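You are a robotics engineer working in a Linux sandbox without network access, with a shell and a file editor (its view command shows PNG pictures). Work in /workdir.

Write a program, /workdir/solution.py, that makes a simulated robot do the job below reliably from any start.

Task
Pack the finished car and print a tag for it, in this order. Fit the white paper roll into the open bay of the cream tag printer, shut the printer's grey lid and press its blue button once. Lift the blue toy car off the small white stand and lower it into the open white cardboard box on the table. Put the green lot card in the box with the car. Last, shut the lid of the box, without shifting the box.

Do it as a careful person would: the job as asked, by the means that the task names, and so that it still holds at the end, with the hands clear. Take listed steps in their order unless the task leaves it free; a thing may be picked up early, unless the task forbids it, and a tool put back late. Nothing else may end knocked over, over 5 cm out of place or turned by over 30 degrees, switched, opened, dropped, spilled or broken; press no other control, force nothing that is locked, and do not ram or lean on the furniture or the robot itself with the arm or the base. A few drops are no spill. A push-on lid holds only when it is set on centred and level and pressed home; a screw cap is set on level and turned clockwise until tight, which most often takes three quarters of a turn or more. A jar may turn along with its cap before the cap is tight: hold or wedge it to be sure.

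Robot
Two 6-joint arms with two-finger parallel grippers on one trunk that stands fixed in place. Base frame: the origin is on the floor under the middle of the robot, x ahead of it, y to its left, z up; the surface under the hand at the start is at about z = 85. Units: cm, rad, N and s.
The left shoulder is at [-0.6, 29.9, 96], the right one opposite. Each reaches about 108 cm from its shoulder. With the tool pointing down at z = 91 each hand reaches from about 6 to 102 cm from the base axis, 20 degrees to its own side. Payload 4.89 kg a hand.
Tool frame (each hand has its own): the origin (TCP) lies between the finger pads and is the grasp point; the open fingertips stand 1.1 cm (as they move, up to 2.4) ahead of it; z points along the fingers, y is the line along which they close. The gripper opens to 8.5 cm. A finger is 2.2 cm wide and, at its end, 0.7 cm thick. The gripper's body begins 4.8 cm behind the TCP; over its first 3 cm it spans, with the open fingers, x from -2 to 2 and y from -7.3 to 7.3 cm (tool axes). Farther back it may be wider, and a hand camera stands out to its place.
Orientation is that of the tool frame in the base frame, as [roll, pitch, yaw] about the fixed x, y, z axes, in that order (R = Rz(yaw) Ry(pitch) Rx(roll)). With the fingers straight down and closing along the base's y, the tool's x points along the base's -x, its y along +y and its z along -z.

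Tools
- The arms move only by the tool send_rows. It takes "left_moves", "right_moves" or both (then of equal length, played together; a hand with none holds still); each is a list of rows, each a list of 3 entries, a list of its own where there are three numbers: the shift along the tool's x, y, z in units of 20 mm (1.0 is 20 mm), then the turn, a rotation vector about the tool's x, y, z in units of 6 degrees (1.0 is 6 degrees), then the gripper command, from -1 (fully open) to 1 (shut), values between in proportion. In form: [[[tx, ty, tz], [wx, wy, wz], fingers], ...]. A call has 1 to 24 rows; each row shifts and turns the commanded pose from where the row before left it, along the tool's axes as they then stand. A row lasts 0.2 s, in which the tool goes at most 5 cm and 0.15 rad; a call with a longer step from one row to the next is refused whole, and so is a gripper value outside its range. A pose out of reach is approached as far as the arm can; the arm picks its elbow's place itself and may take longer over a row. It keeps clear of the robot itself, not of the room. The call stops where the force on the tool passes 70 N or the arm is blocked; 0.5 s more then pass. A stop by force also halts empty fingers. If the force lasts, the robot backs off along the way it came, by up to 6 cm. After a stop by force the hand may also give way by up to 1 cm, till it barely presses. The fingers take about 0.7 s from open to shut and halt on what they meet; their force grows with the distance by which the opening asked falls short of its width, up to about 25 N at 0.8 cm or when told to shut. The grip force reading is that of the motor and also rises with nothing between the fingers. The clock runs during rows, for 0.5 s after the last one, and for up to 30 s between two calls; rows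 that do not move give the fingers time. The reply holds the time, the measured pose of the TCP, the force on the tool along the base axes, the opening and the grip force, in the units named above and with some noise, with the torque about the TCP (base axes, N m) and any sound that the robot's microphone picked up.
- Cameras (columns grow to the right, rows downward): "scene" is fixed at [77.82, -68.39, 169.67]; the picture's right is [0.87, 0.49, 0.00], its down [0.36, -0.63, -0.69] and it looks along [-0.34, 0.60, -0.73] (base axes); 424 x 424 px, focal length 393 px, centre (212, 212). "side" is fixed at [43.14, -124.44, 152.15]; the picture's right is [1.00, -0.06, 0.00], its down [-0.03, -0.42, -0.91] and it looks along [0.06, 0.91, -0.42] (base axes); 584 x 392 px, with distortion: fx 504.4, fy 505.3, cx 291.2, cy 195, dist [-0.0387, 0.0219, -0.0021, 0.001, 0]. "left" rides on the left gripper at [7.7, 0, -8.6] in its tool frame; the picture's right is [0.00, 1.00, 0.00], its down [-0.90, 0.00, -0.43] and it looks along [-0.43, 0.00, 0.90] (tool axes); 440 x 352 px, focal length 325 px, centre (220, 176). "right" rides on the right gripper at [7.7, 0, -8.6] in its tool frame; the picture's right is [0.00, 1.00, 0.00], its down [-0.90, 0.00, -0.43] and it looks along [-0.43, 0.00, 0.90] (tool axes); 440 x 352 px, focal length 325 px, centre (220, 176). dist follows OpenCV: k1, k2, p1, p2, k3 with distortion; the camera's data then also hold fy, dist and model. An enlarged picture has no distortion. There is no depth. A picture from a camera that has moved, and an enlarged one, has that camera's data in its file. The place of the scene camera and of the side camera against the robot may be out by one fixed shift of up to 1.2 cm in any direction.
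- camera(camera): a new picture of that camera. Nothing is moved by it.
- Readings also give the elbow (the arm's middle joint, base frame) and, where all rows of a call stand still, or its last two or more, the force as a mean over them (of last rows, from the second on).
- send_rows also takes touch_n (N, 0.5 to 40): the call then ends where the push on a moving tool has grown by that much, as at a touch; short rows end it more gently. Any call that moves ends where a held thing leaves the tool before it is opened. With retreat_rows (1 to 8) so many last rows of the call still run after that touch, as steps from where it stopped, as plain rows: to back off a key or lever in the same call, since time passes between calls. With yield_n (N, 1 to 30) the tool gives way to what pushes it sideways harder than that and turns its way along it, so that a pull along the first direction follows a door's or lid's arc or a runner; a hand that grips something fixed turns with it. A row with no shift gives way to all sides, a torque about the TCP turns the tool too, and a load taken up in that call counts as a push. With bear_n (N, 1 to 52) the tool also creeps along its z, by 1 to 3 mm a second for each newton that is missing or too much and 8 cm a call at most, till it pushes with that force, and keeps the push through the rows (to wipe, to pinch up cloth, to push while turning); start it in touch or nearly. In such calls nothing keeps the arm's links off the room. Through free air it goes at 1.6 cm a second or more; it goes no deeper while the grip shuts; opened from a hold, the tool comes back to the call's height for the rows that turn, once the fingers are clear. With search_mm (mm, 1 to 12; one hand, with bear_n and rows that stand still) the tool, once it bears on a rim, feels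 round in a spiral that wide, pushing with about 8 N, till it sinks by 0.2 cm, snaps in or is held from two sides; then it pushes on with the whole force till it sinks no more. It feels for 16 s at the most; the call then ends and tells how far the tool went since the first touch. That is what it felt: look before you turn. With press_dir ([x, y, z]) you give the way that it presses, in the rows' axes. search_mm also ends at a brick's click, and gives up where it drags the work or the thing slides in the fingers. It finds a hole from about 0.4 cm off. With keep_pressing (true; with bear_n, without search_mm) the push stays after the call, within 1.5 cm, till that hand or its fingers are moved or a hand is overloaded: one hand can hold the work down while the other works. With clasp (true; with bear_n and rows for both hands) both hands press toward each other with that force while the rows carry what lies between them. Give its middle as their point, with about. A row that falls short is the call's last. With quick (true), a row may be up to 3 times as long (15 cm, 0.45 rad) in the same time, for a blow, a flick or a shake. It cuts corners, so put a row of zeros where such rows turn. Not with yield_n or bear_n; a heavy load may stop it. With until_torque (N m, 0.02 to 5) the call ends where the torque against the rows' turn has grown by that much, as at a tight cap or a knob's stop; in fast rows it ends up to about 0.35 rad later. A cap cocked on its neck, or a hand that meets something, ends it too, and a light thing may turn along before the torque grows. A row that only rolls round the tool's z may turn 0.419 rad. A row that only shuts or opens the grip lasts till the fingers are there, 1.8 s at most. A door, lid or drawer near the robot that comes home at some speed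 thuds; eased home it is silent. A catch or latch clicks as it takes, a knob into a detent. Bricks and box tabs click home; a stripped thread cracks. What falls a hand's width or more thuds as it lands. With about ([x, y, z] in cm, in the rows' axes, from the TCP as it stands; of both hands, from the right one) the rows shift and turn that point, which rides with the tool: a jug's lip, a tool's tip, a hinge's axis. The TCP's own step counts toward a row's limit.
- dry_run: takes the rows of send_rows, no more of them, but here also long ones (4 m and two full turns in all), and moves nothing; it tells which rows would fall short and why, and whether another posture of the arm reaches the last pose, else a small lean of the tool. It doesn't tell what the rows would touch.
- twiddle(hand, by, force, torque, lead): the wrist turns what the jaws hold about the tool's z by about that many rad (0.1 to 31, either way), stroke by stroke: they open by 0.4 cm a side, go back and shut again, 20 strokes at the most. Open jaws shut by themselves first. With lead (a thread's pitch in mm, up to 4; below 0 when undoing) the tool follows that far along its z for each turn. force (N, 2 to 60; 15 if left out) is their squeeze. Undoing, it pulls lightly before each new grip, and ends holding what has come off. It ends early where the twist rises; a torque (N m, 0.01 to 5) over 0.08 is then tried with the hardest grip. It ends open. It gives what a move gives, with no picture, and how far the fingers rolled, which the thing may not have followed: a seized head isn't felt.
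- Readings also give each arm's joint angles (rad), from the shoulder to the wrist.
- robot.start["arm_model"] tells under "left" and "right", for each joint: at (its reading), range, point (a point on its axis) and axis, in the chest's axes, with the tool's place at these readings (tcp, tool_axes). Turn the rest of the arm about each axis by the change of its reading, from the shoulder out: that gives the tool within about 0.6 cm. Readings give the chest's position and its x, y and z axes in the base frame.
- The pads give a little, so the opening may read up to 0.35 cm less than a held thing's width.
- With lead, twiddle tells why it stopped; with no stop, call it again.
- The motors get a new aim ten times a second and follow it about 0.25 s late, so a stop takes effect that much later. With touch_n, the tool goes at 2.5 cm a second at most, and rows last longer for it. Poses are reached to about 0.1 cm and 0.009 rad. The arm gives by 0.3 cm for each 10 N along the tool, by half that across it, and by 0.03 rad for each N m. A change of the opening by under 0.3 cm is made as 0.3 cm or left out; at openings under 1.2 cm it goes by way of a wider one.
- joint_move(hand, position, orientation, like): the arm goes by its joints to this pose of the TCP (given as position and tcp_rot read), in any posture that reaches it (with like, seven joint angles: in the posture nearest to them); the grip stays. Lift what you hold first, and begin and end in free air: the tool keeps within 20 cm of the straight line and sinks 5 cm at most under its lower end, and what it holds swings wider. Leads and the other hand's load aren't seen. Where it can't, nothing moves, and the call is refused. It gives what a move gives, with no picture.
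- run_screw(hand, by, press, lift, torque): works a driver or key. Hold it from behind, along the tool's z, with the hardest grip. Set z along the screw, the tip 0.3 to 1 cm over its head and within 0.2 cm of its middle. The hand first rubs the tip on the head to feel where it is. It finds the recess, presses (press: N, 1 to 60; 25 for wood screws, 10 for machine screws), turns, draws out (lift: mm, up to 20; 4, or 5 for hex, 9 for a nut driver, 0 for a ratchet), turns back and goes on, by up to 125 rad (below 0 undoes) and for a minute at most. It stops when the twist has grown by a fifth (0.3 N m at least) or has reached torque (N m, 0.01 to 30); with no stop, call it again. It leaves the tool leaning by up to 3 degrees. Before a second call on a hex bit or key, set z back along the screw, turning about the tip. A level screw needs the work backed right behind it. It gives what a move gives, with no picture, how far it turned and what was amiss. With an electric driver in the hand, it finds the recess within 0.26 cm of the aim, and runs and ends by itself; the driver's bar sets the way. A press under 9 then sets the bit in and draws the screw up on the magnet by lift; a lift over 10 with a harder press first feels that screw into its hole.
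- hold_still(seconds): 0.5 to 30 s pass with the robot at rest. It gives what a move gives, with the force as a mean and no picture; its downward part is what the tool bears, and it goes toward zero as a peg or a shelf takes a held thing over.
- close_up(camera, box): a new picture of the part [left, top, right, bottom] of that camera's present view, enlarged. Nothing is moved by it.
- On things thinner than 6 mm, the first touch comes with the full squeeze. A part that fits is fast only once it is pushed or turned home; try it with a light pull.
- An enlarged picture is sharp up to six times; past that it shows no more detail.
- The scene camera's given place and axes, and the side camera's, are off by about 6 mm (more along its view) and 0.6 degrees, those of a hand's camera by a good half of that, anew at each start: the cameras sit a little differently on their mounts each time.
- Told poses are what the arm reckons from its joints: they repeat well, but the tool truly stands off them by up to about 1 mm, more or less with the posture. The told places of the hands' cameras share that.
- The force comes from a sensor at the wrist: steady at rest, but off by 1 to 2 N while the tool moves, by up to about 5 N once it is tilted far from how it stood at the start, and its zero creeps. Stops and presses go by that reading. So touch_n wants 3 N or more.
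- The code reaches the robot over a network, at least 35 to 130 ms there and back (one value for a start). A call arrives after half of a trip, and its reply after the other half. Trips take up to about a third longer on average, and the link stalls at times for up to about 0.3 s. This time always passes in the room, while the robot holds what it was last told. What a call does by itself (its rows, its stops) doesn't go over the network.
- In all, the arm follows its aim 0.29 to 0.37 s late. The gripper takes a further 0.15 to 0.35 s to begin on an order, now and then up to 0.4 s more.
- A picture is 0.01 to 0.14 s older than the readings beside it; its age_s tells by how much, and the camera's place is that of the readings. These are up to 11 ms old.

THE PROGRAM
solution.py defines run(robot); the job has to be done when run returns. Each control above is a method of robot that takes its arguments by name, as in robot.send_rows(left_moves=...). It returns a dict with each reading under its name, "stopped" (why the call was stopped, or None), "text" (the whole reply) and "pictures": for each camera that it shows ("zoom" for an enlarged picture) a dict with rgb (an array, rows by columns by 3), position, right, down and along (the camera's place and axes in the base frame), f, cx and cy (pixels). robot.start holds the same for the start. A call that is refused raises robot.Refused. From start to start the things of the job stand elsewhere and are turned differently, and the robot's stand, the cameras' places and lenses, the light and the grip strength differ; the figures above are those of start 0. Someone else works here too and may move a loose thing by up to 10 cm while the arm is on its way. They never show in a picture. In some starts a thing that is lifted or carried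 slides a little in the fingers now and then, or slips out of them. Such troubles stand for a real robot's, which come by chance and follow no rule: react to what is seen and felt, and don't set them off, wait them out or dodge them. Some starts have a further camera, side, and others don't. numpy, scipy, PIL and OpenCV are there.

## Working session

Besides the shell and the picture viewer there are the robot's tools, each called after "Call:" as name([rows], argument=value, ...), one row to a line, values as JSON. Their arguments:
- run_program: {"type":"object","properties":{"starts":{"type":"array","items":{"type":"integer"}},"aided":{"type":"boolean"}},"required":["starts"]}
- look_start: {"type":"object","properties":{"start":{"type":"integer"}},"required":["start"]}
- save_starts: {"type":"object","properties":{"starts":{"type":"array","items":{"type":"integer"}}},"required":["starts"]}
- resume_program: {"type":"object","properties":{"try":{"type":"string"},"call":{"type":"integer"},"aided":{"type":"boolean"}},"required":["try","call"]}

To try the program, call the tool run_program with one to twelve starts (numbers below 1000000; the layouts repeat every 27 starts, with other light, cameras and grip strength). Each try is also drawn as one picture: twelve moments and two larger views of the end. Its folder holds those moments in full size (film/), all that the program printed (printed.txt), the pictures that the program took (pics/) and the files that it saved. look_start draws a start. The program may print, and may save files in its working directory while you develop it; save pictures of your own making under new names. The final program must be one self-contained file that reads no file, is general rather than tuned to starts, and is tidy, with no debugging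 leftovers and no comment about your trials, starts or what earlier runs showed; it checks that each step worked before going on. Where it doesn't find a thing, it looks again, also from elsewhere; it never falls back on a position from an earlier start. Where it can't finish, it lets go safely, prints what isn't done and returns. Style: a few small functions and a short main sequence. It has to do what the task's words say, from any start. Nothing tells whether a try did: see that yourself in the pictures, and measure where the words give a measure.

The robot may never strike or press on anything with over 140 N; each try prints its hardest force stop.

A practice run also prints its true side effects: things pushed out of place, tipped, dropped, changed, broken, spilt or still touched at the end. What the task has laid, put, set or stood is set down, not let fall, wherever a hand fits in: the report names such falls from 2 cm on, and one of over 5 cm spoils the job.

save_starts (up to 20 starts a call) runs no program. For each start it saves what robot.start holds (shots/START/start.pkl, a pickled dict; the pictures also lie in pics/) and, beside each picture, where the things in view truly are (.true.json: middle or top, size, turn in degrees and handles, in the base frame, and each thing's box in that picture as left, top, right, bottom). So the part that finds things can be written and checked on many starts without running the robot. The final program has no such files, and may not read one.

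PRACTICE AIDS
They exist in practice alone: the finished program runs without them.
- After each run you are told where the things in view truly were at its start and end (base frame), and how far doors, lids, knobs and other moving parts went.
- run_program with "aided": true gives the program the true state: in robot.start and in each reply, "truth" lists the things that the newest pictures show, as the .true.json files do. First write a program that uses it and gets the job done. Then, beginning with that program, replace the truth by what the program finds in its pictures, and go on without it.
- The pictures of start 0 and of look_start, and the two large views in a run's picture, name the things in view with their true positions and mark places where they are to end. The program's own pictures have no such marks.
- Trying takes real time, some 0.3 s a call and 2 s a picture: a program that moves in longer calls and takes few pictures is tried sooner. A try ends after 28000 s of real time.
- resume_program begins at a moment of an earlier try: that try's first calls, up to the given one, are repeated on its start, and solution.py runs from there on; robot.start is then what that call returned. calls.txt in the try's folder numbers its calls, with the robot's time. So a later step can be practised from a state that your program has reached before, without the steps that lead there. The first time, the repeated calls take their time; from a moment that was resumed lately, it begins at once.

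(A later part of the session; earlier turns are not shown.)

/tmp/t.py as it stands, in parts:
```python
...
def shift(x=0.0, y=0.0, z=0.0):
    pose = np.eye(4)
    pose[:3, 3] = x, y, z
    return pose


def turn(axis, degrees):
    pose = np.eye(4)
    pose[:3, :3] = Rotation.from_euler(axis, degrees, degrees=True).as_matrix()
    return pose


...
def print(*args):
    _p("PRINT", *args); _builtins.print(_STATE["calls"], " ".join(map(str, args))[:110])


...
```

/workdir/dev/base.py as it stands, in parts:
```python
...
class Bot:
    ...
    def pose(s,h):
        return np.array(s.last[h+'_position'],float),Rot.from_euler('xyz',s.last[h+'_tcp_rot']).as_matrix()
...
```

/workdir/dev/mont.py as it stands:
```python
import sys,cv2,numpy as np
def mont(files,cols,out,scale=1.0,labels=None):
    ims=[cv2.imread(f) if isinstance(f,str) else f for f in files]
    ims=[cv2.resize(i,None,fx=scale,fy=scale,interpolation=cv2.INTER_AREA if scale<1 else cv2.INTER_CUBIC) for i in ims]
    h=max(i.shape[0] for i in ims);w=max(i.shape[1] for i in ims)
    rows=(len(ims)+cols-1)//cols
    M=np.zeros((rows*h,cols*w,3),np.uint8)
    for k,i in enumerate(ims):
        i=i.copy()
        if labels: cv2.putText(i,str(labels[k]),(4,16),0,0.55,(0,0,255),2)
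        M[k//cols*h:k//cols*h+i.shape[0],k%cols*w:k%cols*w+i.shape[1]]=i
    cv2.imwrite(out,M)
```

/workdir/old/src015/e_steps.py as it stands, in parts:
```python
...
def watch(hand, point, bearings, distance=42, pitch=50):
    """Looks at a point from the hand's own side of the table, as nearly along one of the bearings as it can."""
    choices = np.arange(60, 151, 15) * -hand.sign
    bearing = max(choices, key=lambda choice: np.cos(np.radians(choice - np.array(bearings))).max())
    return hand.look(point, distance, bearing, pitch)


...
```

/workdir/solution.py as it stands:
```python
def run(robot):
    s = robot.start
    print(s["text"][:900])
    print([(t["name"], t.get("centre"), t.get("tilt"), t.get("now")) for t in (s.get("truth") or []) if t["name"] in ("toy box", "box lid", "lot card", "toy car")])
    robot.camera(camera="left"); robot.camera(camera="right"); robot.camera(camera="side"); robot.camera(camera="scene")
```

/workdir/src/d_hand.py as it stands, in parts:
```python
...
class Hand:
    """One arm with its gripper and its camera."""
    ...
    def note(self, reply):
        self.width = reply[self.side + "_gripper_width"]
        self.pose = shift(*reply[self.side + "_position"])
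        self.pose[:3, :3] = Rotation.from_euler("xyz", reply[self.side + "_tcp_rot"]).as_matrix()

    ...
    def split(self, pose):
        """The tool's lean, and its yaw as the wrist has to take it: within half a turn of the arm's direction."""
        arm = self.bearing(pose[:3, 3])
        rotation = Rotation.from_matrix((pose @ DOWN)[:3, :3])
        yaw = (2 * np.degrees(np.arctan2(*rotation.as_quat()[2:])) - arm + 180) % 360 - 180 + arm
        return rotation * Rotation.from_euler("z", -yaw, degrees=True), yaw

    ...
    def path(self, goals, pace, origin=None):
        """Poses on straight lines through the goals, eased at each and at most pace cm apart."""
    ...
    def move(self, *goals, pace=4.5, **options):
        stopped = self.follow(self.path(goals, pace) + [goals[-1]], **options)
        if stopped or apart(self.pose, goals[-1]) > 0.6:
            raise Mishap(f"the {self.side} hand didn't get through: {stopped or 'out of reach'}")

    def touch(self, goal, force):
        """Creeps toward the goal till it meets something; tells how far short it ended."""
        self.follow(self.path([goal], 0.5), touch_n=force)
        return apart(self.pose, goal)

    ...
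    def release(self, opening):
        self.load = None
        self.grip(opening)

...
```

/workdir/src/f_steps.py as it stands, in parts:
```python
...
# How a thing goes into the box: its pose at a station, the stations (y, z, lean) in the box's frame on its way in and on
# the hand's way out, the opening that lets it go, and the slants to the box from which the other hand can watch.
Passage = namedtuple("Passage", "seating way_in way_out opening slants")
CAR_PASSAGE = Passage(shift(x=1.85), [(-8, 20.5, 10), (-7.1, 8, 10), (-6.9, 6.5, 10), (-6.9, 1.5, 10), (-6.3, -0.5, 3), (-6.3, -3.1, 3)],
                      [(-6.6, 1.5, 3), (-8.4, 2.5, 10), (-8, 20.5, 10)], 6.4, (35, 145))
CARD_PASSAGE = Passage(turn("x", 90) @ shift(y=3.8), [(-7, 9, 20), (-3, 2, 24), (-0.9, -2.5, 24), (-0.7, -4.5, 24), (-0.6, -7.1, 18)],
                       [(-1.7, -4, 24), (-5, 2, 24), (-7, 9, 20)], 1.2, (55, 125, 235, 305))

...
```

Call:
resume_program(try="runs/075_start1073", call=170, aided=true)

```text
start 1073: the program ran to its end; ended at 351 s after 4 calls; force stops 0; side effects: box tipped; box was pushed out of place; box lid is still touched; picture: runs/076_start1073/film.png
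truly, at the start (base frame, cm): tag roll middle [47.7, -19.6, 88.0], turned 33.0 degrees; printer roll bay top [84.4, -20.5, 86.4], turned -90.0 degrees; printer lid middle [89.1, -20.5, 98.4], turned to 80.0 degrees (shut 0.0, open 105.0); print button middle [77.5, -23.9, 93.5], slid to -0.0 (shut 0.0, open 0.3); toy car middle [58.7, 39.2, 91.5], turned -35.0 degrees; toy box middle [41.3, 14.9, 89.3], turned 87.0 degrees; lot card middle [39.0, -32.0, 91.7], turned -90.0 degrees; box lid middle [35.0, 15.3, 99.8], turned to 97.7 degrees (shut 0.0, open 150.0); direction switch middle [61.6, -6.5, 103.9], slid to -0.5 (shut -0.5, open 0.5); bonnet screw middle [56.8, 36.5, 92.3], turned -35.0 degrees; cordless screwdriver middle [63.5, -6.5, 97.5], turned -90.0 degrees; start button middle [61.9, 11.5, 88.7], slid to -0.0 (shut 0.0, open 0.3); front left wheel middle [58.9, 33.1, 89.7], turned to 0.0 degrees (shut 0.0, open 360.0); car roof middle [59.7, 40.6, 94.1], turned -35.0 degrees; tape measure middle [39.0, -32.0, 88.3], turned -90.0 degrees; roof screw middle [60.1, 41.2, 94.2], turned -35.0 degrees
truly, at the end (base frame, cm): printer lid middle [85.1, -20.5, 93.9], turned to -0.0 degrees (shut 0.0, open 105.0); print button middle [77.5, -23.9, 93.5], slid to -0.0 (shut 0.0, open 0.3); toy car middle [41.3, 14.9, 100.8], turned 178.0 degrees; toy box middle [41.0, 14.7, 101.9], turned 88.0 degrees; lot card middle [38.7, 15.3, 104.3], turned 88.0 degrees; box lid middle [41.0, 14.8, 115.2], turned to 147.2 degrees (shut 0.0, open 150.0); car roof middle [43.4, 13.0, 102.4], turned 178.0 degrees; roof screw middle [43.4, 12.4, 102.5], turned 178.0 degrees; bonnet screw middle [42.1, 18.1, 101.3], turned 178.0 degrees; rear left wheel middle [37.5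, 9.9, 102.8], turned to 3.2 degrees (shut 0.0, open 360.0); direction switch middle [61.6, -6.5, 103.9], slid to -0.5 (shut -0.5, open 0.5); start button middle [61.9, 11.5, 88.7], slid to -0.0 (shut 0.0, open 0.3); car roof middle [56.0, 21.5, 85.3], turned -80.0 degrees; stop button middle [61.9, 5.5, 88.7], slid to -0.0 (shut 0.0, open 0.3); cordless screwdriver middle [63.5, -6.5, 97.5], turned -90.0 degrees; spare screw middle [53.0, -3.8, 85.9], turned -55.0 degrees
truly, parts that move: printer lid turns from 0 (shut) to 105 (open) degrees: 80 at the start, -0 to 80 on the way, -0 at the end; print button slides from 0 (shut) to 3 (open) mm: -0 at the start, -0 to 2.4 on the way, -0 at the end; box lid turns from 0 (shut) to 150 (open) degrees: 97.7 at the start, 97.7 to 147.2 on the way, 147.2 at the end; direction switch slides from -5 (shut) to 5 (open) mm: -5 at the start, -5 to -5 on the way, -5 at the end; start button slides from 0 (shut) to 3 (open) mm: -0 at the start, -0 to -0 on the way, -0 at the end; front left wheel turns from 0 (shut) to 360 (open) degrees: 0 at the start, -1 to 0.1 on the way, -1 at the end; rear right wheel turns from 0 (shut) to 360 (open) degrees: 0 at the start, -0.8 to 0.1 on the way, -0.8 at the end; front right wheel turns from 0 (shut) to 360 (open) degrees: 0 at the start, -0.3 to 0.2 on the way, -0.3 at the end
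t: 350.4
left_position: [59.46, 26.47, 121.34]
left_tcp_rot: [-3.14, 0.424, 0.522]
left_contact_force: [0.6, 0.3, -0.9]
left_torque: [-0.01, 0.12, 0.02]
left_gripper_width: 8.53
left_grip_force: 0.0
left_joint angles: [-0.045, 0.354, 0.0, 0.925, 0.897, 1.382, -2.702]
left_elbow: [20.8, 41.98, 135.89]
right_position: [45.46, 15.15, 111.14]
right_tcp_rot: [2.798, -0.011, -1.611]
right_contact_force: [-1.4, -0.7, -2.4]
right_torque: [0.08, -0.24, -0.05]
right_gripper_width: 1.16
right_grip_force: 0.1
right_joint angles: [0.695, 0.621, 0.0, 0.796, 1.15, 1.351, -0.862]
right_elbow: [24.61, -25.6, 130.6]
right joints allow a turn about the tool's z of: [3.84, -2.094]
chest position: [-0.0, 0.01, 96.02]
chest axes: [[1.0, 0.0, 0.0], [0.0, 1.0, 0.0], [0.0, 0.0, 1.0]]
[('toy car', [43.4, 14.8, 100.9], 47, None), ('toy box', [43.0, 14.6, 101.9], 47, None), ('lot card', [40.5, 15.2, 104.0], 163, None), ('box lid', [41.5, 14.7, 115.1], None, 147.2)]
```

```bash
cd /workdir && ls runs/076_start1073/pics; python3 - <<'EOF'
import sys,glob,cv2
sys.path.insert(0,'/workdir/dev')
from mont import mont
ims,labs=[],[]
for f in sorted(glob.glob('/workdir/runs/076_start1073/pics/*.png'))[-4:]+[f'/workdir/runs/075_start1073/pics/{n}.png' for n in ('194_right','200_left')]:
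    ims.append(cv2.resize(cv2.imread(f),(480,384),interpolation=cv2.INTER_AREA)); labs.append(f.split('/')[-1][:9])
mont(ims,3,'/workdir/view/m1.png',1,labs)
EOF
```

```text
207_left.json
207_left.png
208_right.json
208_right.png
209_side.json
209_side.png
210_scene.json
210_scene.png
```

View /workdir/view/m1.png

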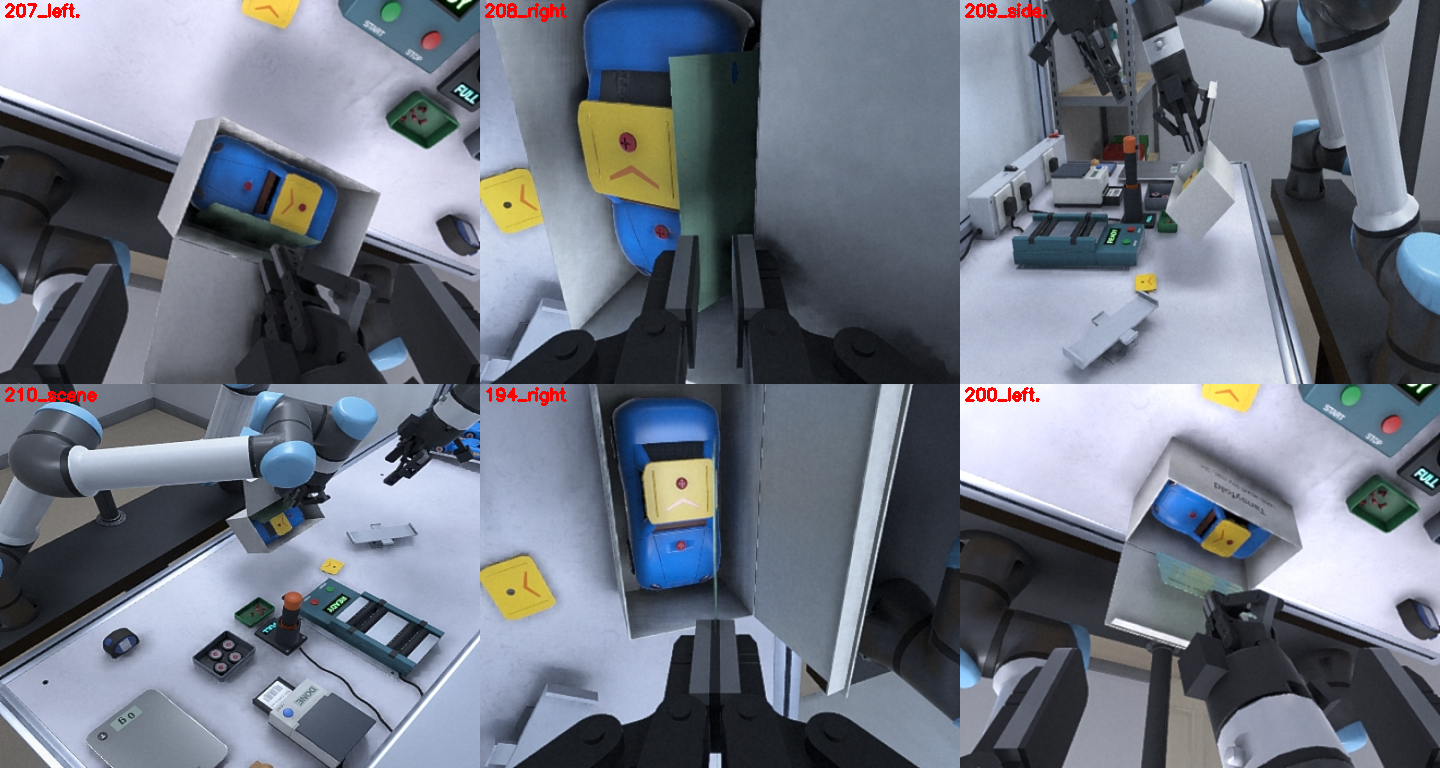

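```bash
cd /workdir && cp old/final074.py solution.py && cat > dev/knuckle.py <<'EOF'
import numpy as np, cv2
def rot(a): a=np.radians(a); return np.array([[np.cos(a),-np.sin(a)],[np.sin(a),np.cos(a)]])
def profile(opening):
    """capsules (a,b,r) in tool (side, back) for one side; parallel linkage of the 2F-85"""
    qs=np.linspace(0,0.8,81)
    def pts(q):
        R=rot(np.degrees(q))
        d0=np.array([3.06,5.49]); k=d0+R@[3.15,-0.376]; s=np.array([1.32,6.09])+R@[3.7,4.4]; f=s+[1.8,-0.65]
        return d0,k,f,s
    gap=np.array([2*(pts(q)[3][0]-pts(0.8)[3][0]) for q in qs])
    d0,k,f,s=pts(np.interp(opening,gap[::-1],qs[::-1]))
    B=lambda p: np.array([p[0],14.55-p[1]])
    tip=np.array([opening/2+0.35,-(2.4-0.018*opening**2)+0.35])
    return [(B(d0),B(k),0.65),(B(k),B(f),0.62),(B(f),B(s)+[0.3,-0.5],0.55),(tip,tip+[0,4],0.35),(np.array([3.0,7.5]),np.array([3.0,15]),0.8)]
def cloud(opening):
    P,Rr=[],[]
    for a,b,r in profile(opening):
        for t in np.linspace(0,1,25):
            for s in (1,-1): P.append((a+(b-a)*t)*[s,1]); Rr.append(r)
    return np.array(P),np.array(Rr)
def seg(P,a,b):
    a,b=np.array(a,float),np.array(b,float); t=np.clip((P-a)@(b-a)/((b-a)@(b-a)),0,1); return np.linalg.norm(P-a-t[:,None]*(b-a),axis=1)
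def lid(angle):
    u=np.array([-np.cos(np.radians(angle)),np.sin(np.radians(angle))]); v=np.array([-u[1],u[0]])
    return 11.1*u, 11.4*u+1.9*v
def run(stations,reach,opening,angle):
    top,tip=lid(angle); P0,Rr=cloud(opening); out=[]
    for a,b in zip(stations,stations[1:]):
        best=[9,9,9,9,9]
        ta,tb=[np.array(s[:2])+rot(s[2])@[0,reach] for s in (a,b)]
        for t in np.linspace(0,1,30):
            th=a[2]+(b[2]-a[2])*t; T=ta+(tb-ta)*t; P=T+P0@rot(th).T
            low=T-rot(th)@[0,reach]; card=low+np.outer(np.linspace(0,7.6,30),rot(th)@[0,1])
            c=[(seg(P,top,tip)-Rr).min()-0.08,(seg(P,(0,0),top)-Rr).min()-0.1,(seg(P,(-9.1,-2.15),(-3.35,-2.15))-Rr).min(),
               min(seg(card,(-9.1,-2.15),(-3.35,-2.15)).min(),seg(card,(-2.2,-5),(-2.2,-8)).min()),seg(card,(-0.3,0),(-0.3,-8.5)).min()]
            best=np.minimum(best,c)
        out.append(f"   {a}->{b}: flap {best[0]:.2f} lid {best[1]:.2f}"+(f" finger-roof {best[2]:.2f} card-car {best[3]:.2f} card-wall {best[4]:.2f}" if reach>1 else ""))
    return "\n".join(out)
if __name__=="__main__":
    for angle in 100,97.7:
        print("== lid",angle)
        for name,reach,w0,w1,i,o in (
            ("card old",8.55,0,1.2,[(-3,2,24),(-0.9,-2.5,24),(-0.7,-4.5,24),(-0.6,-7.1,18)],[(-1.7,-4,24),(-5,2,24)]),
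            ("card new",8.55,0,1.2,[(-3,2,24),(-1.4,-2.5,24),(-1.1,-4.5,24),(-0.6,-6.9,22)],[(-2,-4,25),(-5,2,24)]),
            ("car",-0.5,5.65,6.4,[(-7.1,8,10),(-6.9,6.5,10),(-6.9,1.5,10),(-6.3,-0.5,3),(-6.3,-2.2,3)],[(-6.6,1.5,3),(-8.4,2.5,10),(-8,20.5,10)])):
            print(name); print(run(i,reach,w0,angle)); print(run(i[-1:]+o,reach,w1,angle))
EOF
python3 dev/knuckle.py
```

```text
== lid 100
card old
   (-3, 2, 24)->(-0.9, -2.5, 24): flap 2.17 lid 3.35 finger-roof 5.10 card-car 2.07 card-wall 0.60
   (-0.9, -2.5, 24)->(-0.7, -4.5, 24): flap 1.43 lid 2.80 finger-roof 3.10 card-car 1.47 card-wall 0.40
   (-0.7, -4.5, 24)->(-0.6, -7.1, 18): flap 0.71 lid 1.06 finger-roof 0.85 card-car 0.88 card-wall 0.30
   (-0.6, -7.1, 18)->(-1.7, -4, 24): flap 0.61 lid 1.01 finger-roof 0.61 card-car 0.75 card-wall 0.30
   (-1.7, -4, 24)->(-5, 2, 24): flap 2.51 lid 3.39 finger-roof 3.38 card-car 0.56 card-wall 1.40
card new
   (-3, 2, 24)->(-1.4, -2.5, 24): flap 2.65 lid 3.84 finger-roof 5.10 card-car 1.64 card-wall 1.10
   (-1.4, -2.5, 24)->(-1.1, -4.5, 24): flap 1.82 lid 3.20 finger-roof 3.10 card-car 1.10 card-wall 0.80
   (-1.1, -4.5, 24)->(-0.6, -6.9, 22): flap 1.37 lid 2.23 finger-roof 0.80 card-car 0.77 card-wall 0.30
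   (-0.6, -6.9, 22)->(-2, -4, 25): flap 1.32 lid 1.77 finger-roof 0.59 card-car 0.45 card-wall 0.30
   (-2, -4, 25)->(-5, 2, 24): flap 3.08 lid 3.79 finger-roof 3.31 card-car 0.38 card-wall 1.70
car
   (-7.1, 8, 10)->(-6.9, 6.5, 10): flap 1.60 lid 3.30
   (-6.9, 6.5, 10)->(-6.9, 1.5, 10): flap 1.58 lid 2.43
   (-6.9, 1.5, 10)->(-6.3, -0.5, 3): flap 1.81 lid 0.91
   (-6.3, -0.5, 3)->(-6.3, -2.2, 3): flap 3.03 lid 0.62
   (-6.3, -2.2, 3)->(-6.6, 1.5, 3): flap 1.05 lid 0.29
   (-6.6, 1.5, 3)->(-8.4, 2.5, 10): flap 1.05 lid 1.23
   (-8.4, 2.5, 10)->(-8, 20.5, 10): flap 2.67 lid 3.79
== lid 97.7
card old
   (-3, 2, 24)->(-0.9, -2.5, 24): flap 1.73 lid 3.22 finger-roof 5.10 card-car 2.07 card-wall 0.60
   (-0.9, -2.5, 24)->(-0.7, -4.5, 24): flap 0.98 lid 2.76 finger-roof 3.10 card-car 1.47 card-wall 0.40
   (-0.7, -4.5, 24)->(-0.6, -7.1, 18): flap 0.33 lid 0.69 finger-roof 0.85 card-car 0.88 card-wall 0.30
   (-0.6, -7.1, 18)->(-1.7, -4, 24): flap 0.27 lid 0.63 finger-roof 0.61 card-car 0.75 card-wall 0.30
   (-1.7, -4, 24)->(-5, 2, 24): flap 2.05 lid 3.32 finger-roof 3.38 card-car 0.56 card-wall 1.40
card new
   (-3, 2, 24)->(-1.4, -2.5, 24): flap 2.21 lid 3.72 finger-roof 5.10 card-car 1.64 card-wall 1.10
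   (-1.4, -2.5, 24)->(-1.1, -4.5, 24): flap 1.37 lid 3.15 finger-roof 3.10 card-car 1.10 card-wall 0.80
   (-1.1, -4.5, 24)->(-0.6, -6.9, 22): flap 0.94 lid 1.86 finger-roof 0.80 card-car 0.77 card-wall 0.30
   (-0.6, -6.9, 22)->(-2, -4, 25): flap 0.96 lid 1.77 finger-roof 0.59 card-car 0.45 card-wall 0.30
   (-2, -4, 25)->(-5, 2, 24): flap 2.62 lid 3.72 finger-roof 3.31 card-car 0.38 card-wall 1.70
car
   (-7.1, 8, 10)->(-6.9, 6.5, 10): flap 1.14 lid 2.89
   (-6.9, 6.5, 10)->(-6.9, 1.5, 10): flap 1.12 lid 2.22
   (-6.9, 1.5, 10)->(-6.3, -0.5, 3): flap 1.42 lid 0.80
   (-6.3, -0.5, 3)->(-6.3, -2.2, 3): flap 2.69 lid 0.57
   (-6.3, -2.2, 3)->(-6.6, 1.5, 3): flap 0.86 lid 0.24
   (-6.6, 1.5, 3)->(-8.4, 2.5, 10): flap 0.81 lid 1.03
   (-8.4, 2.5, 10)->(-8, 20.5, 10): flap 2.21 lid 3.53
```

```bash
cd /workdir && python3 - <<'EOF'
import sys; sys.path.insert(0,'dev')
from knuckle import *
def run2(stations,reach,opening,angle):
    top,tip=lid(angle); P0,Rr=cloud(opening)
    for a,b in zip(stations,stations[1:]):
        best=np.full(6,9.)
        ta,tb=[np.array(s[:2])+rot(s[2])@[0,reach] for s in (a,b)]
        for t in np.linspace(0,1,30):
            th=a[2]+(b[2]-a[2])*t; T=ta+(tb-ta)*t; P=T+P0@rot(th).T
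            O=T-rot(th)@[0,reach]; car=O+np.array([(s*4.1,z) for s in (1,-1) for z in np.linspace(-3,-6.2,9)]+[(s*2.9,0) for s in (1,-1)])@rot(th).T
            c=[(seg(P,top,tip)-Rr).min()-0.08,(seg(P,(0,0),top)-Rr).min()-0.1,(seg(P,(-11.05,-0.2),(-11.05,-8))-Rr).min()-0.1,(seg(P,(-9.15,-2.15),(-3.4,-2.15))-Rr).min(),
               min(seg(car,(-11.05,-0.2),(-11.05,-8)).min()-0.1,seg(car,(-0.3,0),(-0.3,-8)).min()),seg(car,top,tip).min()]
            best=np.minimum(best,c)
        print(f"   {a}->{b}: flap {best[0]:.2f} lid {best[1]:.2f} front {best[2]:.2f} finger-roof {best[3]:.2f} car-walls {best[4]:.2f} car-flap {best[5]:.2f}")
for angle in 100,97.7:
    print(angle)
    i=[(-8,20.5,10),(-7.1,8,10),(-6.9,6.5,10),(-6.9,1.5,10),(-6.3,-0.5,3),(-6.3,-2.2,3)]
    run2(i,0.5,5.65,angle); print(); run2(i[-1:]+[(-6.6,1.5,3),(-8.4,2.5,10),(-8,20.5,10)],0.5,6.4,angle)
for o in 0,1.2,5.65,6.4,8.5: print(o,[(np.round(a,2).tolist(),np.round(b,2).tolist()) for a,b,r in profile(o)[:3]])
EOF
grep -h "box lid" runs/06[78]*/log.txt | grep TRUTH | head -30 | cut -c1-140
```

```text
100
   (-8, 20.5, 10)->(-7.1, 8, 10): flap 2.43 lid 4.31 front 6.31 finger-roof 8.34 car-walls 1.60 car-flap 2.73
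   (-7.1, 8, 10)->(-6.9, 6.5, 10): flap 1.78 lid 3.64 front 4.87 finger-roof 6.82 car-walls 1.05 car-flap 5.32
   (-6.9, 6.5, 10)->(-6.9, 1.5, 10): flap 1.75 lid 2.77 front 0.76 finger-roof 1.90 car-walls 0.53 car-flap 6.16
   (-6.9, 1.5, 10)->(-6.3, -0.5, 3): flap 1.38 lid 1.14 front 0.76 finger-roof 0.23 car-walls 0.53 car-flap 9.00
   (-6.3, -0.5, 3)->(-6.3, -2.2, 3): flap 2.10 lid 0.84 front 0.55 finger-roof -0.08 car-walls 0.71 car-flap 9.00

   (-6.3, -2.2, 3)->(-6.6, 1.5, 3): flap 0.39 lid 0.52 front 0.52 finger-roof 0.28 car-walls 0.41 car-flap 9.00
   (-6.6, 1.5, 3)->(-8.4, 2.5, 10): flap 0.39 lid 1.46 front 0.52 finger-roof 2.47 car-walls -0.09 car-flap 9.00
   (-8.4, 2.5, 10)->(-8, 20.5, 10): flap 2.85 lid 4.13 front 1.01 finger-roof 3.80 car-walls 0.13 car-flap 3.08
97.7
   (-8, 20.5, 10)->(-7.1, 8, 10): flap 2.05 lid 3.88 front 6.31 finger-roof 8.34 car-walls 1.60 car-flap 2.27
   (-7.1, 8, 10)->(-6.9, 6.5, 10): flap 1.31 lid 3.19 front 4.87 finger-roof 6.82 car-walls 1.05 car-flap 4.94
   (-6.9, 6.5, 10)->(-6.9, 1.5, 10): flap 1.29 lid 2.52 front 0.76 finger-roof 1.90 car-walls 0.53 car-flap 5.86
   (-6.9, 1.5, 10)->(-6.3, -0.5, 3): flap 0.99 lid 0.98 front 0.76 finger-roof 0.23 car-walls 0.53 car-flap 9.00
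   (-6.3, -0.5, 3)->(-6.3, -2.2, 3): flap 1.97 lid 0.76 front 0.55 finger-roof -0.08 car-walls 0.71 car-flap 9.00

   (-6.3, -2.2, 3)->(-6.6, 1.5, 3): flap 0.00 lid 0.42 front 0.52 finger-roof 0.28 car-walls 0.41 car-flap 9.00
   (-6.6, 1.5, 3)->(-8.4, 2.5, 10): flap 0.00 lid 1.21 front 0.52 finger-roof 2.47 car-walls -0.09 car-flap 9.00
   (-8.4, 2.5, 10)->(-8, 20.5, 10): flap 2.39 lid 3.84 front 1.01 finger-roof 3.80 car-walls 0.13 car-flap 2.62
0 [([3.06, 9.06], [5.52, 7.06]), ([5.52, 7.06], [2.54, 3.39]), ([2.54, 3.39], [1.04, 2.24])]
1.2 [([3.06, 9.06], [5.72, 7.33]), ([5.72, 7.33], [3.14, 3.36]), ([3.14, 3.36], [1.64, 2.21])]
5.65 [([3.06, 9.06], [6.18, 8.5]), ([6.18, 8.5], [5.37, 3.82]), ([5.37, 3.82], [3.87, 2.67])]
6.4 [([3.06, 9.06], [6.21, 8.72]), ([6.21, 8.72], [5.74, 3.99]), ([5.74, 3.99], [4.24, 2.84])]
8.5 [([3.06, 9.06], [6.21, 9.42]), ([6.21, 9.42], [6.79, 4.69]), ([6.79, 4.69], [5.29, 3.54])]
[284] t=632.4 TRUTH box lid [37.0, 10.3, 94.2] by 9.3 yaw None tilt None now 5.3
[286] t=635.6 TRUTH box lid [37.0, 10.2, 93.6] by 0.6 yaw None tilt None now -0.0
[112] t=216.6 TRUTH box lid [41.4, 8.9, 99.8] by 0.3 yaw None tilt None now 101.0
[274] t=557.5 TRUTH box lid [41.4, 1.7, 94.2] by 9.1 yaw None tilt None now 5.2
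[276] t=560.5 TRUTH box lid [41.4, 1.6, 93.6] by 0.6 yaw None tilt None now -0.0
[286] t=614.2 TRUTH box lid [39.1, 21.4, 94.2] by 9.2 yaw None tilt None now 5.3
[288] t=617.3 TRUTH box lid [39.1, 21.4, 93.6] by 0.6 yaw None tilt None now -0.0
[272] t=543.8 TRUTH box lid [43.6, 9.1, 94.2] by 9.2 yaw None tilt None now 5.2
[274] t=546.7 TRUTH box lid [43.6, 9.1, 93.6] by 0.6 yaw None tilt None now -0.0
[407] t=841.7 TRUTH box lid [48.1, 4.2, 94.2] by 9.0 yaw None tilt None now 5.2
[409] t=844.8 TRUTH box lid [48.1, 4.2, 93.6] by 0.6 yaw None tilt None now -0.0
[282] t=595.8 TRUTH box lid [33.6, 14.5, 94.2] by 9.3 yaw None tilt None now 5.4
[284] t=599.1 TRUTH box lid [33.6, 14.5, 93.6] by 0.6 yaw None tilt None now -0.0
```

```bash
cd /workdir && for f in runs/070_start1058/log.txt $(ls runs/068*/log.txt | head -4); do echo $f; grep -E "== |TRUTH (toy box|box lid)|touch short|reseat" $f | sed -n '/pack_car /,$p' | cut -c1-150 | head -16; done; ls dev
```

```text
runs/070_start1058/log.txt
[77] == pack_car t 153.3 cpu 14.7
[103] reseat car q 0.48 by [ 0.06  0.   -0.02] pivot -0.5 middle err [-0.23  0.03  0.12] tilt 10 true 10
[111] touch short 1.0
[112] t=225.0 TRUTH toy box [46.8, -5.5, 89.3] by 0.1 yaw -88.0 tilt 0 now None
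[118] == pack_card t 239.8 cpu 17.1
[154] reseat card q 0.50 by [-0.17 -0.    0.12] pivot 1.3 middle err [0.2  0.35 0.13] tilt 70 true 69
[161] t=332.7 TRUTH toy box [47.0, -5.5, 89.3] by 0.2 yaw -87.0 tilt 0 now None
[161] touch short 0.06
[170] == shut_box t 353.0 cpu 19.1
[175] t=369.7 TRUTH box lid [46.4, -5.6, 94.2] by 9.1 yaw None tilt None now 5.1
[177] t=372.8 TRUTH box lid [46.4, -5.6, 93.6] by 0.6 yaw None tilt None now -0.0
[177] touch short 0.97
runs/068_start1/log.txt
[76] == pack_car t 152.7 cpu 12.1
[102] reseat car q 0.53 by [-0.28 -0.    0.34] pivot -1.4 middle err [-0.26  0.04  0.1 ] tilt 10 true 10
[110] touch short 1.18
[111] t=225.8 TRUTH toy box [37.0, 10.9, 89.3] by 0.2 yaw -1.0 tilt 0 now None
[112] t=230.7 TRUTH toy box [37.0, 10.8, 89.3] by 0.1 yaw -1.0 tilt 0 now None
[118] == pack_card t 244.9 cpu 14.0
[202] touch short 1.01
[213] touch short 1.0
[224] touch short 1.0
[234] touch short 1.0
[243] touch short 1.0
[265] reseat card q 0.64 by [0.16 0.   0.5 ] pivot -2.0 middle err [-0.1   0.    0.14] tilt 70 true 110
[272] touch short 0.11
[279] == shut_box t 615.4 cpu 54.5
[284] t=632.4 TRUTH box lid [37.0, 10.3, 94.2] by 9.3 yaw None tilt None now 5.3
[286] t=635.6 TRUTH box lid [37.0, 10.2, 93.6] by 0.6 yaw None tilt None now -0.0
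runs/068_start10/log.txt
[77] == pack_car t 146.6 cpu 12.5
[103] reseat car q 0.48 by [-0.35  0.    0.22] pivot 0.3 middle err [-0.08  0.07  0.03] tilt 10 true 10
[111] touch short 1.15
[112] t=216.6 TRUTH toy box [41.4, 2.2, 89.3] by 0.4 yaw 0.0 tilt 0 now None
[112] t=216.6 TRUTH box lid [41.4, 8.9, 99.8] by 0.3 yaw None tilt None now 101.0
[119] == pack_card t 235.0 cpu 14.3
[203] touch short 1.02
[214] touch short 1.01
[224] touch short 1.01
[233] touch short 1.06
[255] reseat card q 0.72 by [0.03 0.   0.47] pivot -1.6 middle err [-0.05  0.03  0.09] tilt 70 true 110
[262] touch short 0.03
[269] == shut_box t 541.7 cpu 41.6
[274] t=557.5 TRUTH box lid [41.4, 1.7, 94.2] by 9.1 yaw None tilt None now 5.2
[276] t=560.5 TRUTH box lid [41.4, 1.6, 93.6] by 0.6 yaw None tilt None now -0.0
[276] touch short 0.95
runs/068_start13/log.txt
[76] == pack_car t 149.1 cpu 13.5
[103] reseat car q 0.43 by [-0.27 -0.    0.67] pivot -8.2 middle err [-0.5   0.04  0.64] tilt 13 true 10
[111] touch short 1.13
[112] t=222.7 TRUTH toy box [38.6, 21.0, 89.3] by 0.1 yaw 127.0 tilt 0 now None
[113] t=227.4 TRUTH toy box [38.6, 21.1, 89.3] by 0.1 yaw 127.0 tilt 0 now None
[119] == pack_card t 240.3 cpu 15.7
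[204] touch short 1.07
[213] touch short 1.06
[222] touch short 1.07
[231] touch short 1.06
[267] reseat card q 0.59 by [-0.51 -0.   -0.14] pivot 1.7 middle err [-0.25 -0.01 -0.09] tilt 70 true 70
[274] touch short 0.09
[281] == shut_box t 596.0 cpu 37.9
[286] t=614.2 TRUTH box lid [39.1, 21.4, 94.2] by 9.2 yaw None tilt None now 5.3
[288] t=617.3 TRUTH box lid [39.1, 21.4, 93.6] by 0.6 yaw None tilt None now -0.0
[288] touch short 0.95
runs/068_start17/log.txt
[76] == pack_car t 142.3 cpu 12.8
[102] reseat car q 0.49 by [-0.2   0.    0.07] pivot 0.4 middle err [ 0.05  0.07 -0.2 ] tilt 10 true 10
[110] touch short 1.3
[111] t=210.1 TRUTH toy box [43.7, 9.7, 89.3] by 0.1 yaw -6.0 tilt 0 now None
[118] == pack_card t 227.5 cpu 14.5
[202] touch short 0.97
[212] touch short 1.01
[222] touch short 1.01
[231] touch short 1.02
[253] reseat card q 0.66 by [-0.21  0.    0.42] pivot 2.1 middle err [-0.05 -0.    0.07] tilt 70 true 110
[260] touch short 0.02
[267] == shut_box t 527.6 cpu 37.8
[272] t=543.8 TRUTH box lid [43.6, 9.1, 94.2] by 9.2 yaw None tilt None now 5.2
[274] t=546.7 TRUTH box lid [43.6, 9.1, 93.6] by 0.6 yaw None tilt None now -0.0
[274] touch short 1.01
__pycache__
base.py
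boxmove.py
build.sh
edgeik.py
edgeik2.py
ends.py
exp_card.py
exp_carry.py
exp_carry2.py
exp_drag.py
exp_drop.py
exp_edge.py
exp_flat.py
exp_flat2.py
exp_flat3.py
exp_flat4.py
exp_inject.py
exp_roll.py
exp_turn.py
hoik.py
ik.py
inj.sh
knuckle.py
layouts.py
lg.sh
margins.py
mkbox.py
mont.py
pics.py
plate.py
pp.py
reseat_eval.py
rl.py
seq.py
shutchk.py
slides.py
sub.py
summ.py
t1.py
t2.py
t3.py
t4.py
t5.py
t6.py
t7.py
t8.py
t9.py
t_bright.py
t_card2.py
t_card23.py
t_clip.py
t_cover.py
t_drag.py
t_drag2.py
t_edge.py
t_false.py
t_far.py
t_green.py
t_ho.py
t_lying.py
t_mount.py
t_mount2.py
t_mount3.py
t_mount4.py
t_moved.py
t_reseat.py
t_reseat2.py
t_reseat3.py
t_wb.py
t_wb2.py
t_wb3.py
t_wrist.py
tail.py
viz.py
vload.py
```

```bash
cd /workdir && cat > dev/knuckle2.py <<'EOF'
import sys; sys.path.insert(0,'/workdir/dev')
from knuckle import *
import knuckle, itertools
_profile=knuckle.profile
def prof(o): return _profile(o)+[(np.array([o/2+0.75,0.6]),np.array([o/2+0.75,2.8]),0.55)]
knuckle.profile=prof
CL={}
def segc(a,b,opening,angle,dz=0,n=12):
    if opening not in CL: CL[opening]=knuckle.cloud(opening)
    top,tip=lid(angle); P0,Rr=CL[opening]; best=np.full(4,9.)
    ta,tb=[np.array(s[:2])+rot(s[2])@[0,0.5+dz] for s in (a,b)]
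    for t in np.linspace(0,1,n):
        th=a[2]+(b[2]-a[2])*t; T=ta+(tb-ta)*t; P=T+P0@rot(th).T
        best=np.minimum(best,[(seg(P,top,tip)-Rr).min()-0.08,(seg(P,(0,0),top)-Rr).min()-0.1,(seg(P,(-11.05,-0.2),(-11.05,-8))-Rr).min()-0.1,(seg(P,(-9.15,-2.15),(-3.4,-2.15))-Rr).min()])
    return best
def show(st,opening):
    for a,b in zip(st,st[1:]):
        print(f"  {a}->{b}: flap/lid/front/roof", *[np.round(segc(a,b,opening,ang,dz,30),2) for ang,dz in ((100,0),(97.7,0),(97.7,0.6))])
if __name__=="__main__":
    print("in"); show([(-8,20.5,10),(-7.1,8,10),(-6.9,6.5,10),(-6.9,1.5,10),(-6.3,-0.5,3),(-6.3,-2.0,3)],5.65)
    print("out old"); show([(-6.3,-2.0,3),(-6.6,1.5,3),(-8.4,2.5,10),(-8,20.5,10)],6.4)
    res=[]
    for z1,l1,y2,z2,l2 in itertools.product((-0.8,-0.4,0,0.5),(2,3,4),(-6.3,-6.5,-6.7,-6.9,-7.2),(1.0,1.5,2,2.5),(6,8,10,12)):
        st=[(-6.3,-2.0,3),(-6.3,z1,l1),(y2,z2,l2),(-8,4,12)]
        c=np.min([segc(a,b,6.4,97.7,0,7) for a,b in zip(st,st[1:])],0)
        res.append((round(float(min(c[0]-0.6,c[2])),2),round(float(c[0]),2),np.round(c,2).tolist(),st[1:3]))
    for r in sorted(res,reverse=True)[:8]: print(r)
EOF
python3 dev/knuckle2.py
```

```text
in
  (-8, 20.5, 10)->(-7.1, 8, 10): flap/lid/front/roof [2.43 4.31 6.31 8.34] [2.05 3.88 6.31 8.34] [2.51 4.28 6.88 8.93]
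  (-7.1, 8, 10)->(-6.9, 6.5, 10): flap/lid/front/roof [1.78 3.64 4.87 6.82] [1.31 3.19 4.87 6.82] [1.53 3.44 5.43 7.42]
  (-6.9, 6.5, 10)->(-6.9, 1.5, 10): flap/lid/front/roof [1.75 2.77 0.76 1.9 ] [1.29 2.52 0.76 1.9 ] [1.41 2.7  0.89 2.5 ]
  (-6.9, 1.5, 10)->(-6.3, -0.5, 3): flap/lid/front/roof [1.38 1.14 0.63 0.23] [0.99 0.98 0.63 0.23] [0.71 1.1  0.82 0.8 ]
  (-6.3, -0.5, 3)->(-6.3, -2.0, 3): flap/lid/front/roof [ 2.1   0.88  0.42 -0.08] [ 1.97  0.78  0.42 -0.08] [ 1.4   0.9   0.42 -0.06]
out old
  (-6.3, -2.0, 3)->(-6.6, 1.5, 3): flap/lid/front/roof [0.39 0.55 0.02 0.3 ] [0.   0.45 0.02 0.3 ] [-0.19  0.56  0.04  0.32]
  (-6.6, 1.5, 3)->(-8.4, 2.5, 10): flap/lid/front/roof [0.39 1.46 0.52 2.47] [0.   1.21 0.52 2.47] [-0.17  1.33  1.07  3.05]
  (-8.4, 2.5, 10)->(-8, 20.5, 10): flap/lid/front/roof [2.85 4.13 1.01 3.8 ] [2.39 3.84 1.01 3.8 ] [2.51 4.02 1.59 4.34]
(0.05, 1.27, [1.27, 0.45, 0.05, 0.3], [(-6.3, -0.8, 4), (-6.9, 1.0, 12)])
(0.05, 1.24, [1.24, 0.45, 0.05, 0.3], [(-6.3, -0.8, 3), (-6.9, 1.0, 12)])
(0.05, 1.21, [1.21, 0.45, 0.05, 0.3], [(-6.3, -0.8, 4), (-7.2, 1.5, 12)])
(0.05, 1.2, [1.2, 0.45, 0.05, 0.31], [(-6.3, -0.8, 2), (-6.9, 1.0, 12)])
(0.05, 1.17, [1.17, 0.45, 0.05, 0.3], [(-6.3, -0.8, 3), (-7.2, 1.5, 12)])
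(0.05, 1.16, [1.16, 0.45, 0.05, 0.3], [(-6.3, -0.8, 4), (-6.7, 1.0, 12)])
(0.05, 1.14, [1.14, 0.45, 0.05, 0.31], [(-6.3, -0.8, 2), (-7.2, 1.5, 12)])
(0.05, 1.14, [1.14, 0.45, 0.05, 0.3], [(-6.3, -0.8, 4), (-6.9, 1.0, 10)])
```

```bash
cd /workdir && python3 - <<'EOF'
import sys; sys.path.insert(0,'dev')
from knuckle2 import *
print("out A"); show([(-6.3,-2.0,3),(-6.3,-0.8,3),(-6.8,1.2,12),(-8,4,12),(-8,20.5,10)],6.4)
print("out B"); show([(-6.3,-2.0,3),(-6.3,-0.8,3),(-6.8,1.5,12),(-8,20.5,10)],6.4)
print("out C"); show([(-6.3,-2.0,3),(-6.3,-0.8,3),(-6.7,1.2,13),(-8,20.5,10)],6.4)
print("out B from higher"); show([(-6.3,-1.0,3),(-6.3,-0.8,3)],6.4)
print("in B"); show([(-7.1,8,10),(-6.9,6.5,10),(-6.9,1.5,10),(-6.3,-0.8,3),(-6.3,-2.0,3)],5.65)
EOF
```

```text
out A
  (-6.3, -2.0, 3)->(-6.3, -0.8, 3): flap/lid/front/roof [2.16 0.55 0.05 0.3 ] [2.03 0.45 0.05 0.3 ] [1.47 0.56 0.05 0.32]
  (-6.3, -0.8, 3)->(-6.8, 1.2, 12): flap/lid/front/roof [1.47 0.76 0.15 0.39] [1.1  0.61 0.15 0.39] [0.8  0.72 0.46 0.82]
  (-6.8, 1.2, 12)->(-8, 4, 12): flap/lid/front/roof [2.02 2.54 0.37 1.7 ] [1.55 2.29 0.37 1.7 ] [1.63 2.49 0.49 2.28]
  (-8, 4, 12)->(-8, 20.5, 10): flap/lid/front/roof [2.71 4.21 2.23 4.74] [2.25 3.85 2.23 4.74] [2.38 4.06 2.83 5.33]
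out B
  (-6.3, -2.0, 3)->(-6.3, -0.8, 3): flap/lid/front/roof [2.16 0.55 0.05 0.3 ] [2.03 0.45 0.05 0.3 ] [1.47 0.56 0.05 0.32]
  (-6.3, -0.8, 3)->(-6.8, 1.5, 12): flap/lid/front/roof [1.38 0.76 0.15 0.39] [0.99 0.61 0.15 0.39] [0.72 0.72 0.49 0.82]
  (-6.8, 1.5, 12)->(-8, 20.5, 10): flap/lid/front/roof [1.77 2.6  0.51 1.97] [1.31 2.33 0.51 1.97] [1.39 2.53 0.67 2.56]
out C
  (-6.3, -2.0, 3)->(-6.3, -0.8, 3): flap/lid/front/roof [2.16 0.55 0.05 0.3 ] [2.03 0.45 0.05 0.3 ] [1.47 0.56 0.05 0.32]
  (-6.3, -0.8, 3)->(-6.7, 1.2, 13): flap/lid/front/roof [1.48 0.76 0.15 0.39] [1.1  0.61 0.15 0.39] [0.81 0.72 0.49 0.82]
  (-6.7, 1.2, 13)->(-8, 20.5, 10): flap/lid/front/roof [1.77 2.56 0.56 1.59] [1.31 2.3  0.56 1.59] [1.4  2.51 0.57 2.18]
out B from higher
  (-6.3, -1.0, 3)->(-6.3, -0.8, 3): flap/lid/front/roof [2.16 0.73 0.1  0.32] [2.03 0.58 0.1  0.32] [1.47 0.69 0.35 0.67]
in B
  (-7.1, 8, 10)->(-6.9, 6.5, 10): flap/lid/front/roof [1.78 3.64 4.87 6.82] [1.31 3.19 4.87 6.82] [1.53 3.44 5.43 7.42]
  (-6.9, 6.5, 10)->(-6.9, 1.5, 10): flap/lid/front/roof [1.75 2.77 0.76 1.9 ] [1.29 2.52 0.76 1.9 ] [1.41 2.7  0.89 2.5 ]
  (-6.9, 1.5, 10)->(-6.3, -0.8, 3): flap/lid/front/roof [ 1.44  1.09  0.51 -0.01] [ 1.04  0.94  0.51 -0.01] [0.79 1.06 0.77 0.51]
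  (-6.3, -0.8, 3)->(-6.3, -2.0, 3): flap/lid/front/roof [ 2.38  0.88  0.42 -0.08] [ 2.26  0.78  0.42 -0.08] [ 1.69  0.9   0.42 -0.06]
```

```bash
cd /workdir && python3 - <<'EOF'
p='/workdir/src/f_steps.py'
s=open(p).read()
for old,new in (
("[(-6.6, 1.5, 3), (-8.4, 2.5, 10), (-8, 20.5, 10)], 6.4", "[(-6.3, -0.8, 3), (-6.8, 1.3, 12), (-8, 20.5, 10)], 6.4"),
("(-0.9, -2.5, 24), (-0.7, -4.5, 24), (-0.6, -7.1, 18)]", "(-1.4, -2.5, 24), (-1.1, -4.5, 24), (-0.6, -6.9, 22)]"),
("[(-1.7, -4, 24), (-5, 2, 24)", "[(-2, -4, 25), (-5, 2, 24)"),
("# the hand's way out, the opening that lets it go, and the slants to the box from which the other hand can watch.\n",
 "# the hand's way out, the opening that lets it go, and the slants to the box from which the other hand can watch.\n# The lean keeps the gripper's knuckles from under the lid's flap, which would catch on them.\n")):
    assert s.count(old)==1, old
    s=s.replace(old,new)
open(p,'w').write(s)
EOF
cat src/*.py > solution.py && cat >> solution.py <<'EOF'


class _Other:
    def mind_load(self, r): pass

def run(robot):
    h = Hand.__new__(Hand)
    h.robot, h.side, h.sign, h.opening, h.load, h.clicks, h.other = robot, "right", -1, 0, None, 0, _Other()
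    h.note(robot.start)
    def tell(tag):
        r = robot.camera(camera="left")
        print(tag, h.pose[:3, 3], [(t["name"], t.get("centre"), t.get("tilt"), t.get("now")) for t in (r.get("truth") or []) if t["name"] in ("toy box", "box lid", "lot card")])
    tell("start")
    B = shift(41.5, 14.9, 93.7) @ turn("z", 87) @ shift(0, 5.6, 0)
    S = lambda y, z, lean: B @ shift(0, y, z) @ turn("x", lean)
    K = inv(S(-3, 2, 24)) @ h.pose
    route = [S(*s) @ K for s in CARD_PASSAGE.way_in + CARD_PASSAGE.way_out]
    h.move(*route[2:4], pace=0.5, touch_n=5); tell("in")
    print("short", h.touch(route[4], 3)); tell("bottom")
    h.release(1.2); tell("released")
    h.move(*route[5:], pace=2); tell("out")
EOF
```

```text
(no output)
```

Call:
resume_program(try="runs/075_start1073", call=166, aided=true)

```text
start 1073: the program ran to its end; ended at 350 s after 9 calls; force stops 0; side effects: none; picture: runs/077_start1073/film.png
truly, at the start (base frame, cm): tag roll middle [47.7, -19.6, 88.0], turned 33.0 degrees; printer roll bay top [84.4, -20.5, 86.4], turned -90.0 degrees; printer lid middle [89.1, -20.5, 98.4], turned to 80.0 degrees (shut 0.0, open 105.0); print button middle [77.5, -23.9, 93.5], slid to -0.0 (shut 0.0, open 0.3); toy car middle [58.7, 39.2, 91.5], turned -35.0 degrees; toy box middle [41.3, 14.9, 89.3], turned 87.0 degrees; lot card middle [39.0, -32.0, 91.7], turned -90.0 degrees; box lid middle [35.0, 15.3, 99.8], turned to 97.7 degrees (shut 0.0, open 150.0); direction switch middle [61.6, -6.5, 103.9], slid to -0.5 (shut -0.5, open 0.5); bonnet screw middle [56.8, 36.5, 92.3], turned -35.0 degrees; cordless screwdriver middle [63.5, -6.5, 97.5], turned -90.0 degrees; start button middle [61.9, 11.5, 88.7], slid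 to -0.0 (shut 0.0, open 0.3); front left wheel middle [58.9, 33.1, 89.7], turned to 0.0 degrees (shut 0.0, open 360.0); car roof middle [59.7, 40.6, 94.1], turned -35.0 degrees; tape measure middle [39.0, -32.0, 88.3], turned -90.0 degrees; roof screw middle [60.1, 41.2, 94.2], turned -35.0 degrees
truly, at the end (base frame, cm): tag roll middle [84.5, -20.6, 89.2], turned -180.0 degrees; printer lid middle [85.1, -20.5, 93.9], turned to -0.0 degrees (shut 0.0, open 105.0); print button middle [77.5, -23.9, 93.5], slid to -0.0 (shut 0.0, open 0.3); toy car middle [41.5, 15.0, 88.9], turned 178.0 degrees; toy box middle [41.3, 14.9, 89.3], turned 87.0 degrees; lot card middle [37.2, 15.5, 89.0], turned 87.0 degrees; box lid middle [35.0, 15.2, 99.8], turned to 97.7 degrees (shut 0.0, open 150.0); car roof middle [41.4, 13.2, 91.5], turned 178.0 degrees; roof screw middle [41.4, 12.6, 91.6], turned 178.0 degrees; bonnet screw middle [41.6, 18.3, 89.7], turned 178.0 degrees; front right wheel middle [45.3, 19.8, 87.1], turned to 0.1 degrees (shut 0.0, open 360.0); rear right wheel middle [45.0, 9.8, 87.1], turned to -0.1 degrees (shut 0.0, open 360.0); direction switch middle [61.6, -6.5, 103.9], slid to -0.5 (shut -0.5, open 0.5); start button middle [61.9, 11.5, 88.7], slid to -0.0 (shut 0.0, open 0.3); car roof middle [56.0, 21.5, 85.3], turned -80.0 degrees; stop button middle [61.9, 5.5, 88.7], slid to -0.0 (shut 0.0, open 0.3)
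truly, parts that move: printer lid turns from 0 (shut) to 105 (open) degrees: 80 at the start, -0 to 80 on the way, -0 at the end; print button slides from 0 (shut) to 3 (open) mm: -0 at the start, -0 to 2.4 on the way, -0 at the end; box lid turns from 0 (shut) to 150 (open) degrees: 97.7 at the start, 97.7 to 97.7 on the way, 97.7 at the end; direction switch slides from -5 (shut) to 5 (open) mm: -5 at the start, -5 to -5 on the way, -5 at the end; start button slides from 0 (shut) to 3 (open) mm: -0 at the start, -0 to -0 on the way, -0 at the end; front left wheel turns from 0 (shut) to 360 (open) degrees: 0 at the start, 0 to 0.1 on the way, 0.1 at the end; rear right wheel turns from 0 (shut) to 360 (open) degrees: 0 at the start, -0.1 to 0.1 on the way, -0.1 at the end; front right wheel turns from 0 (shut) to 360 (open) degrees: 0 at the start, 0 to 0.2 on the way, 0.1 at the end
start [ 42.14  15.36 103.97] [('toy box', [41.3, 14.9, 89.3], 0, None), ('lot card', [40.1, 15.4, 99.3], 113, None), ('box lid', [35.0, 15.3, 99.8], None, 97.7)]
in [40.24 15.5  97.49] [('toy box', [41.3, 14.9, 89.3], 0, None), ('lot card', [38.2, 15.5, 92.8], 113, None), ('box lid', [35.0, 15.3, 99.8], None, 97.7)]
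short 0.0493950221698806
bottom [39.44 15.48 95.22] [('toy box', [41.3, 14.9, 89.3], 0, None), ('lot card', [37.5, 15.5, 90.5], 111, None), ('box lid', [35.0, 15.2, 99.8], None, 97.7)]
released [39.44 15.47 95.13] [('toy box', [41.3, 14.9, 89.3], 0, None), ('lot card', [37.2, 15.5, 89.0], 107, None), ('box lid', [35.0, 15.2, 99.8], None, 97.7)]
out [ 45.43  15.14 111.29] [('toy box', [41.3, 14.9, 89.3], 0, None), ('lot card', [37.2, 15.5, 89.0], 107, None), ('box lid', [35.0, 15.2, 99.8], None, 97.7)]
```

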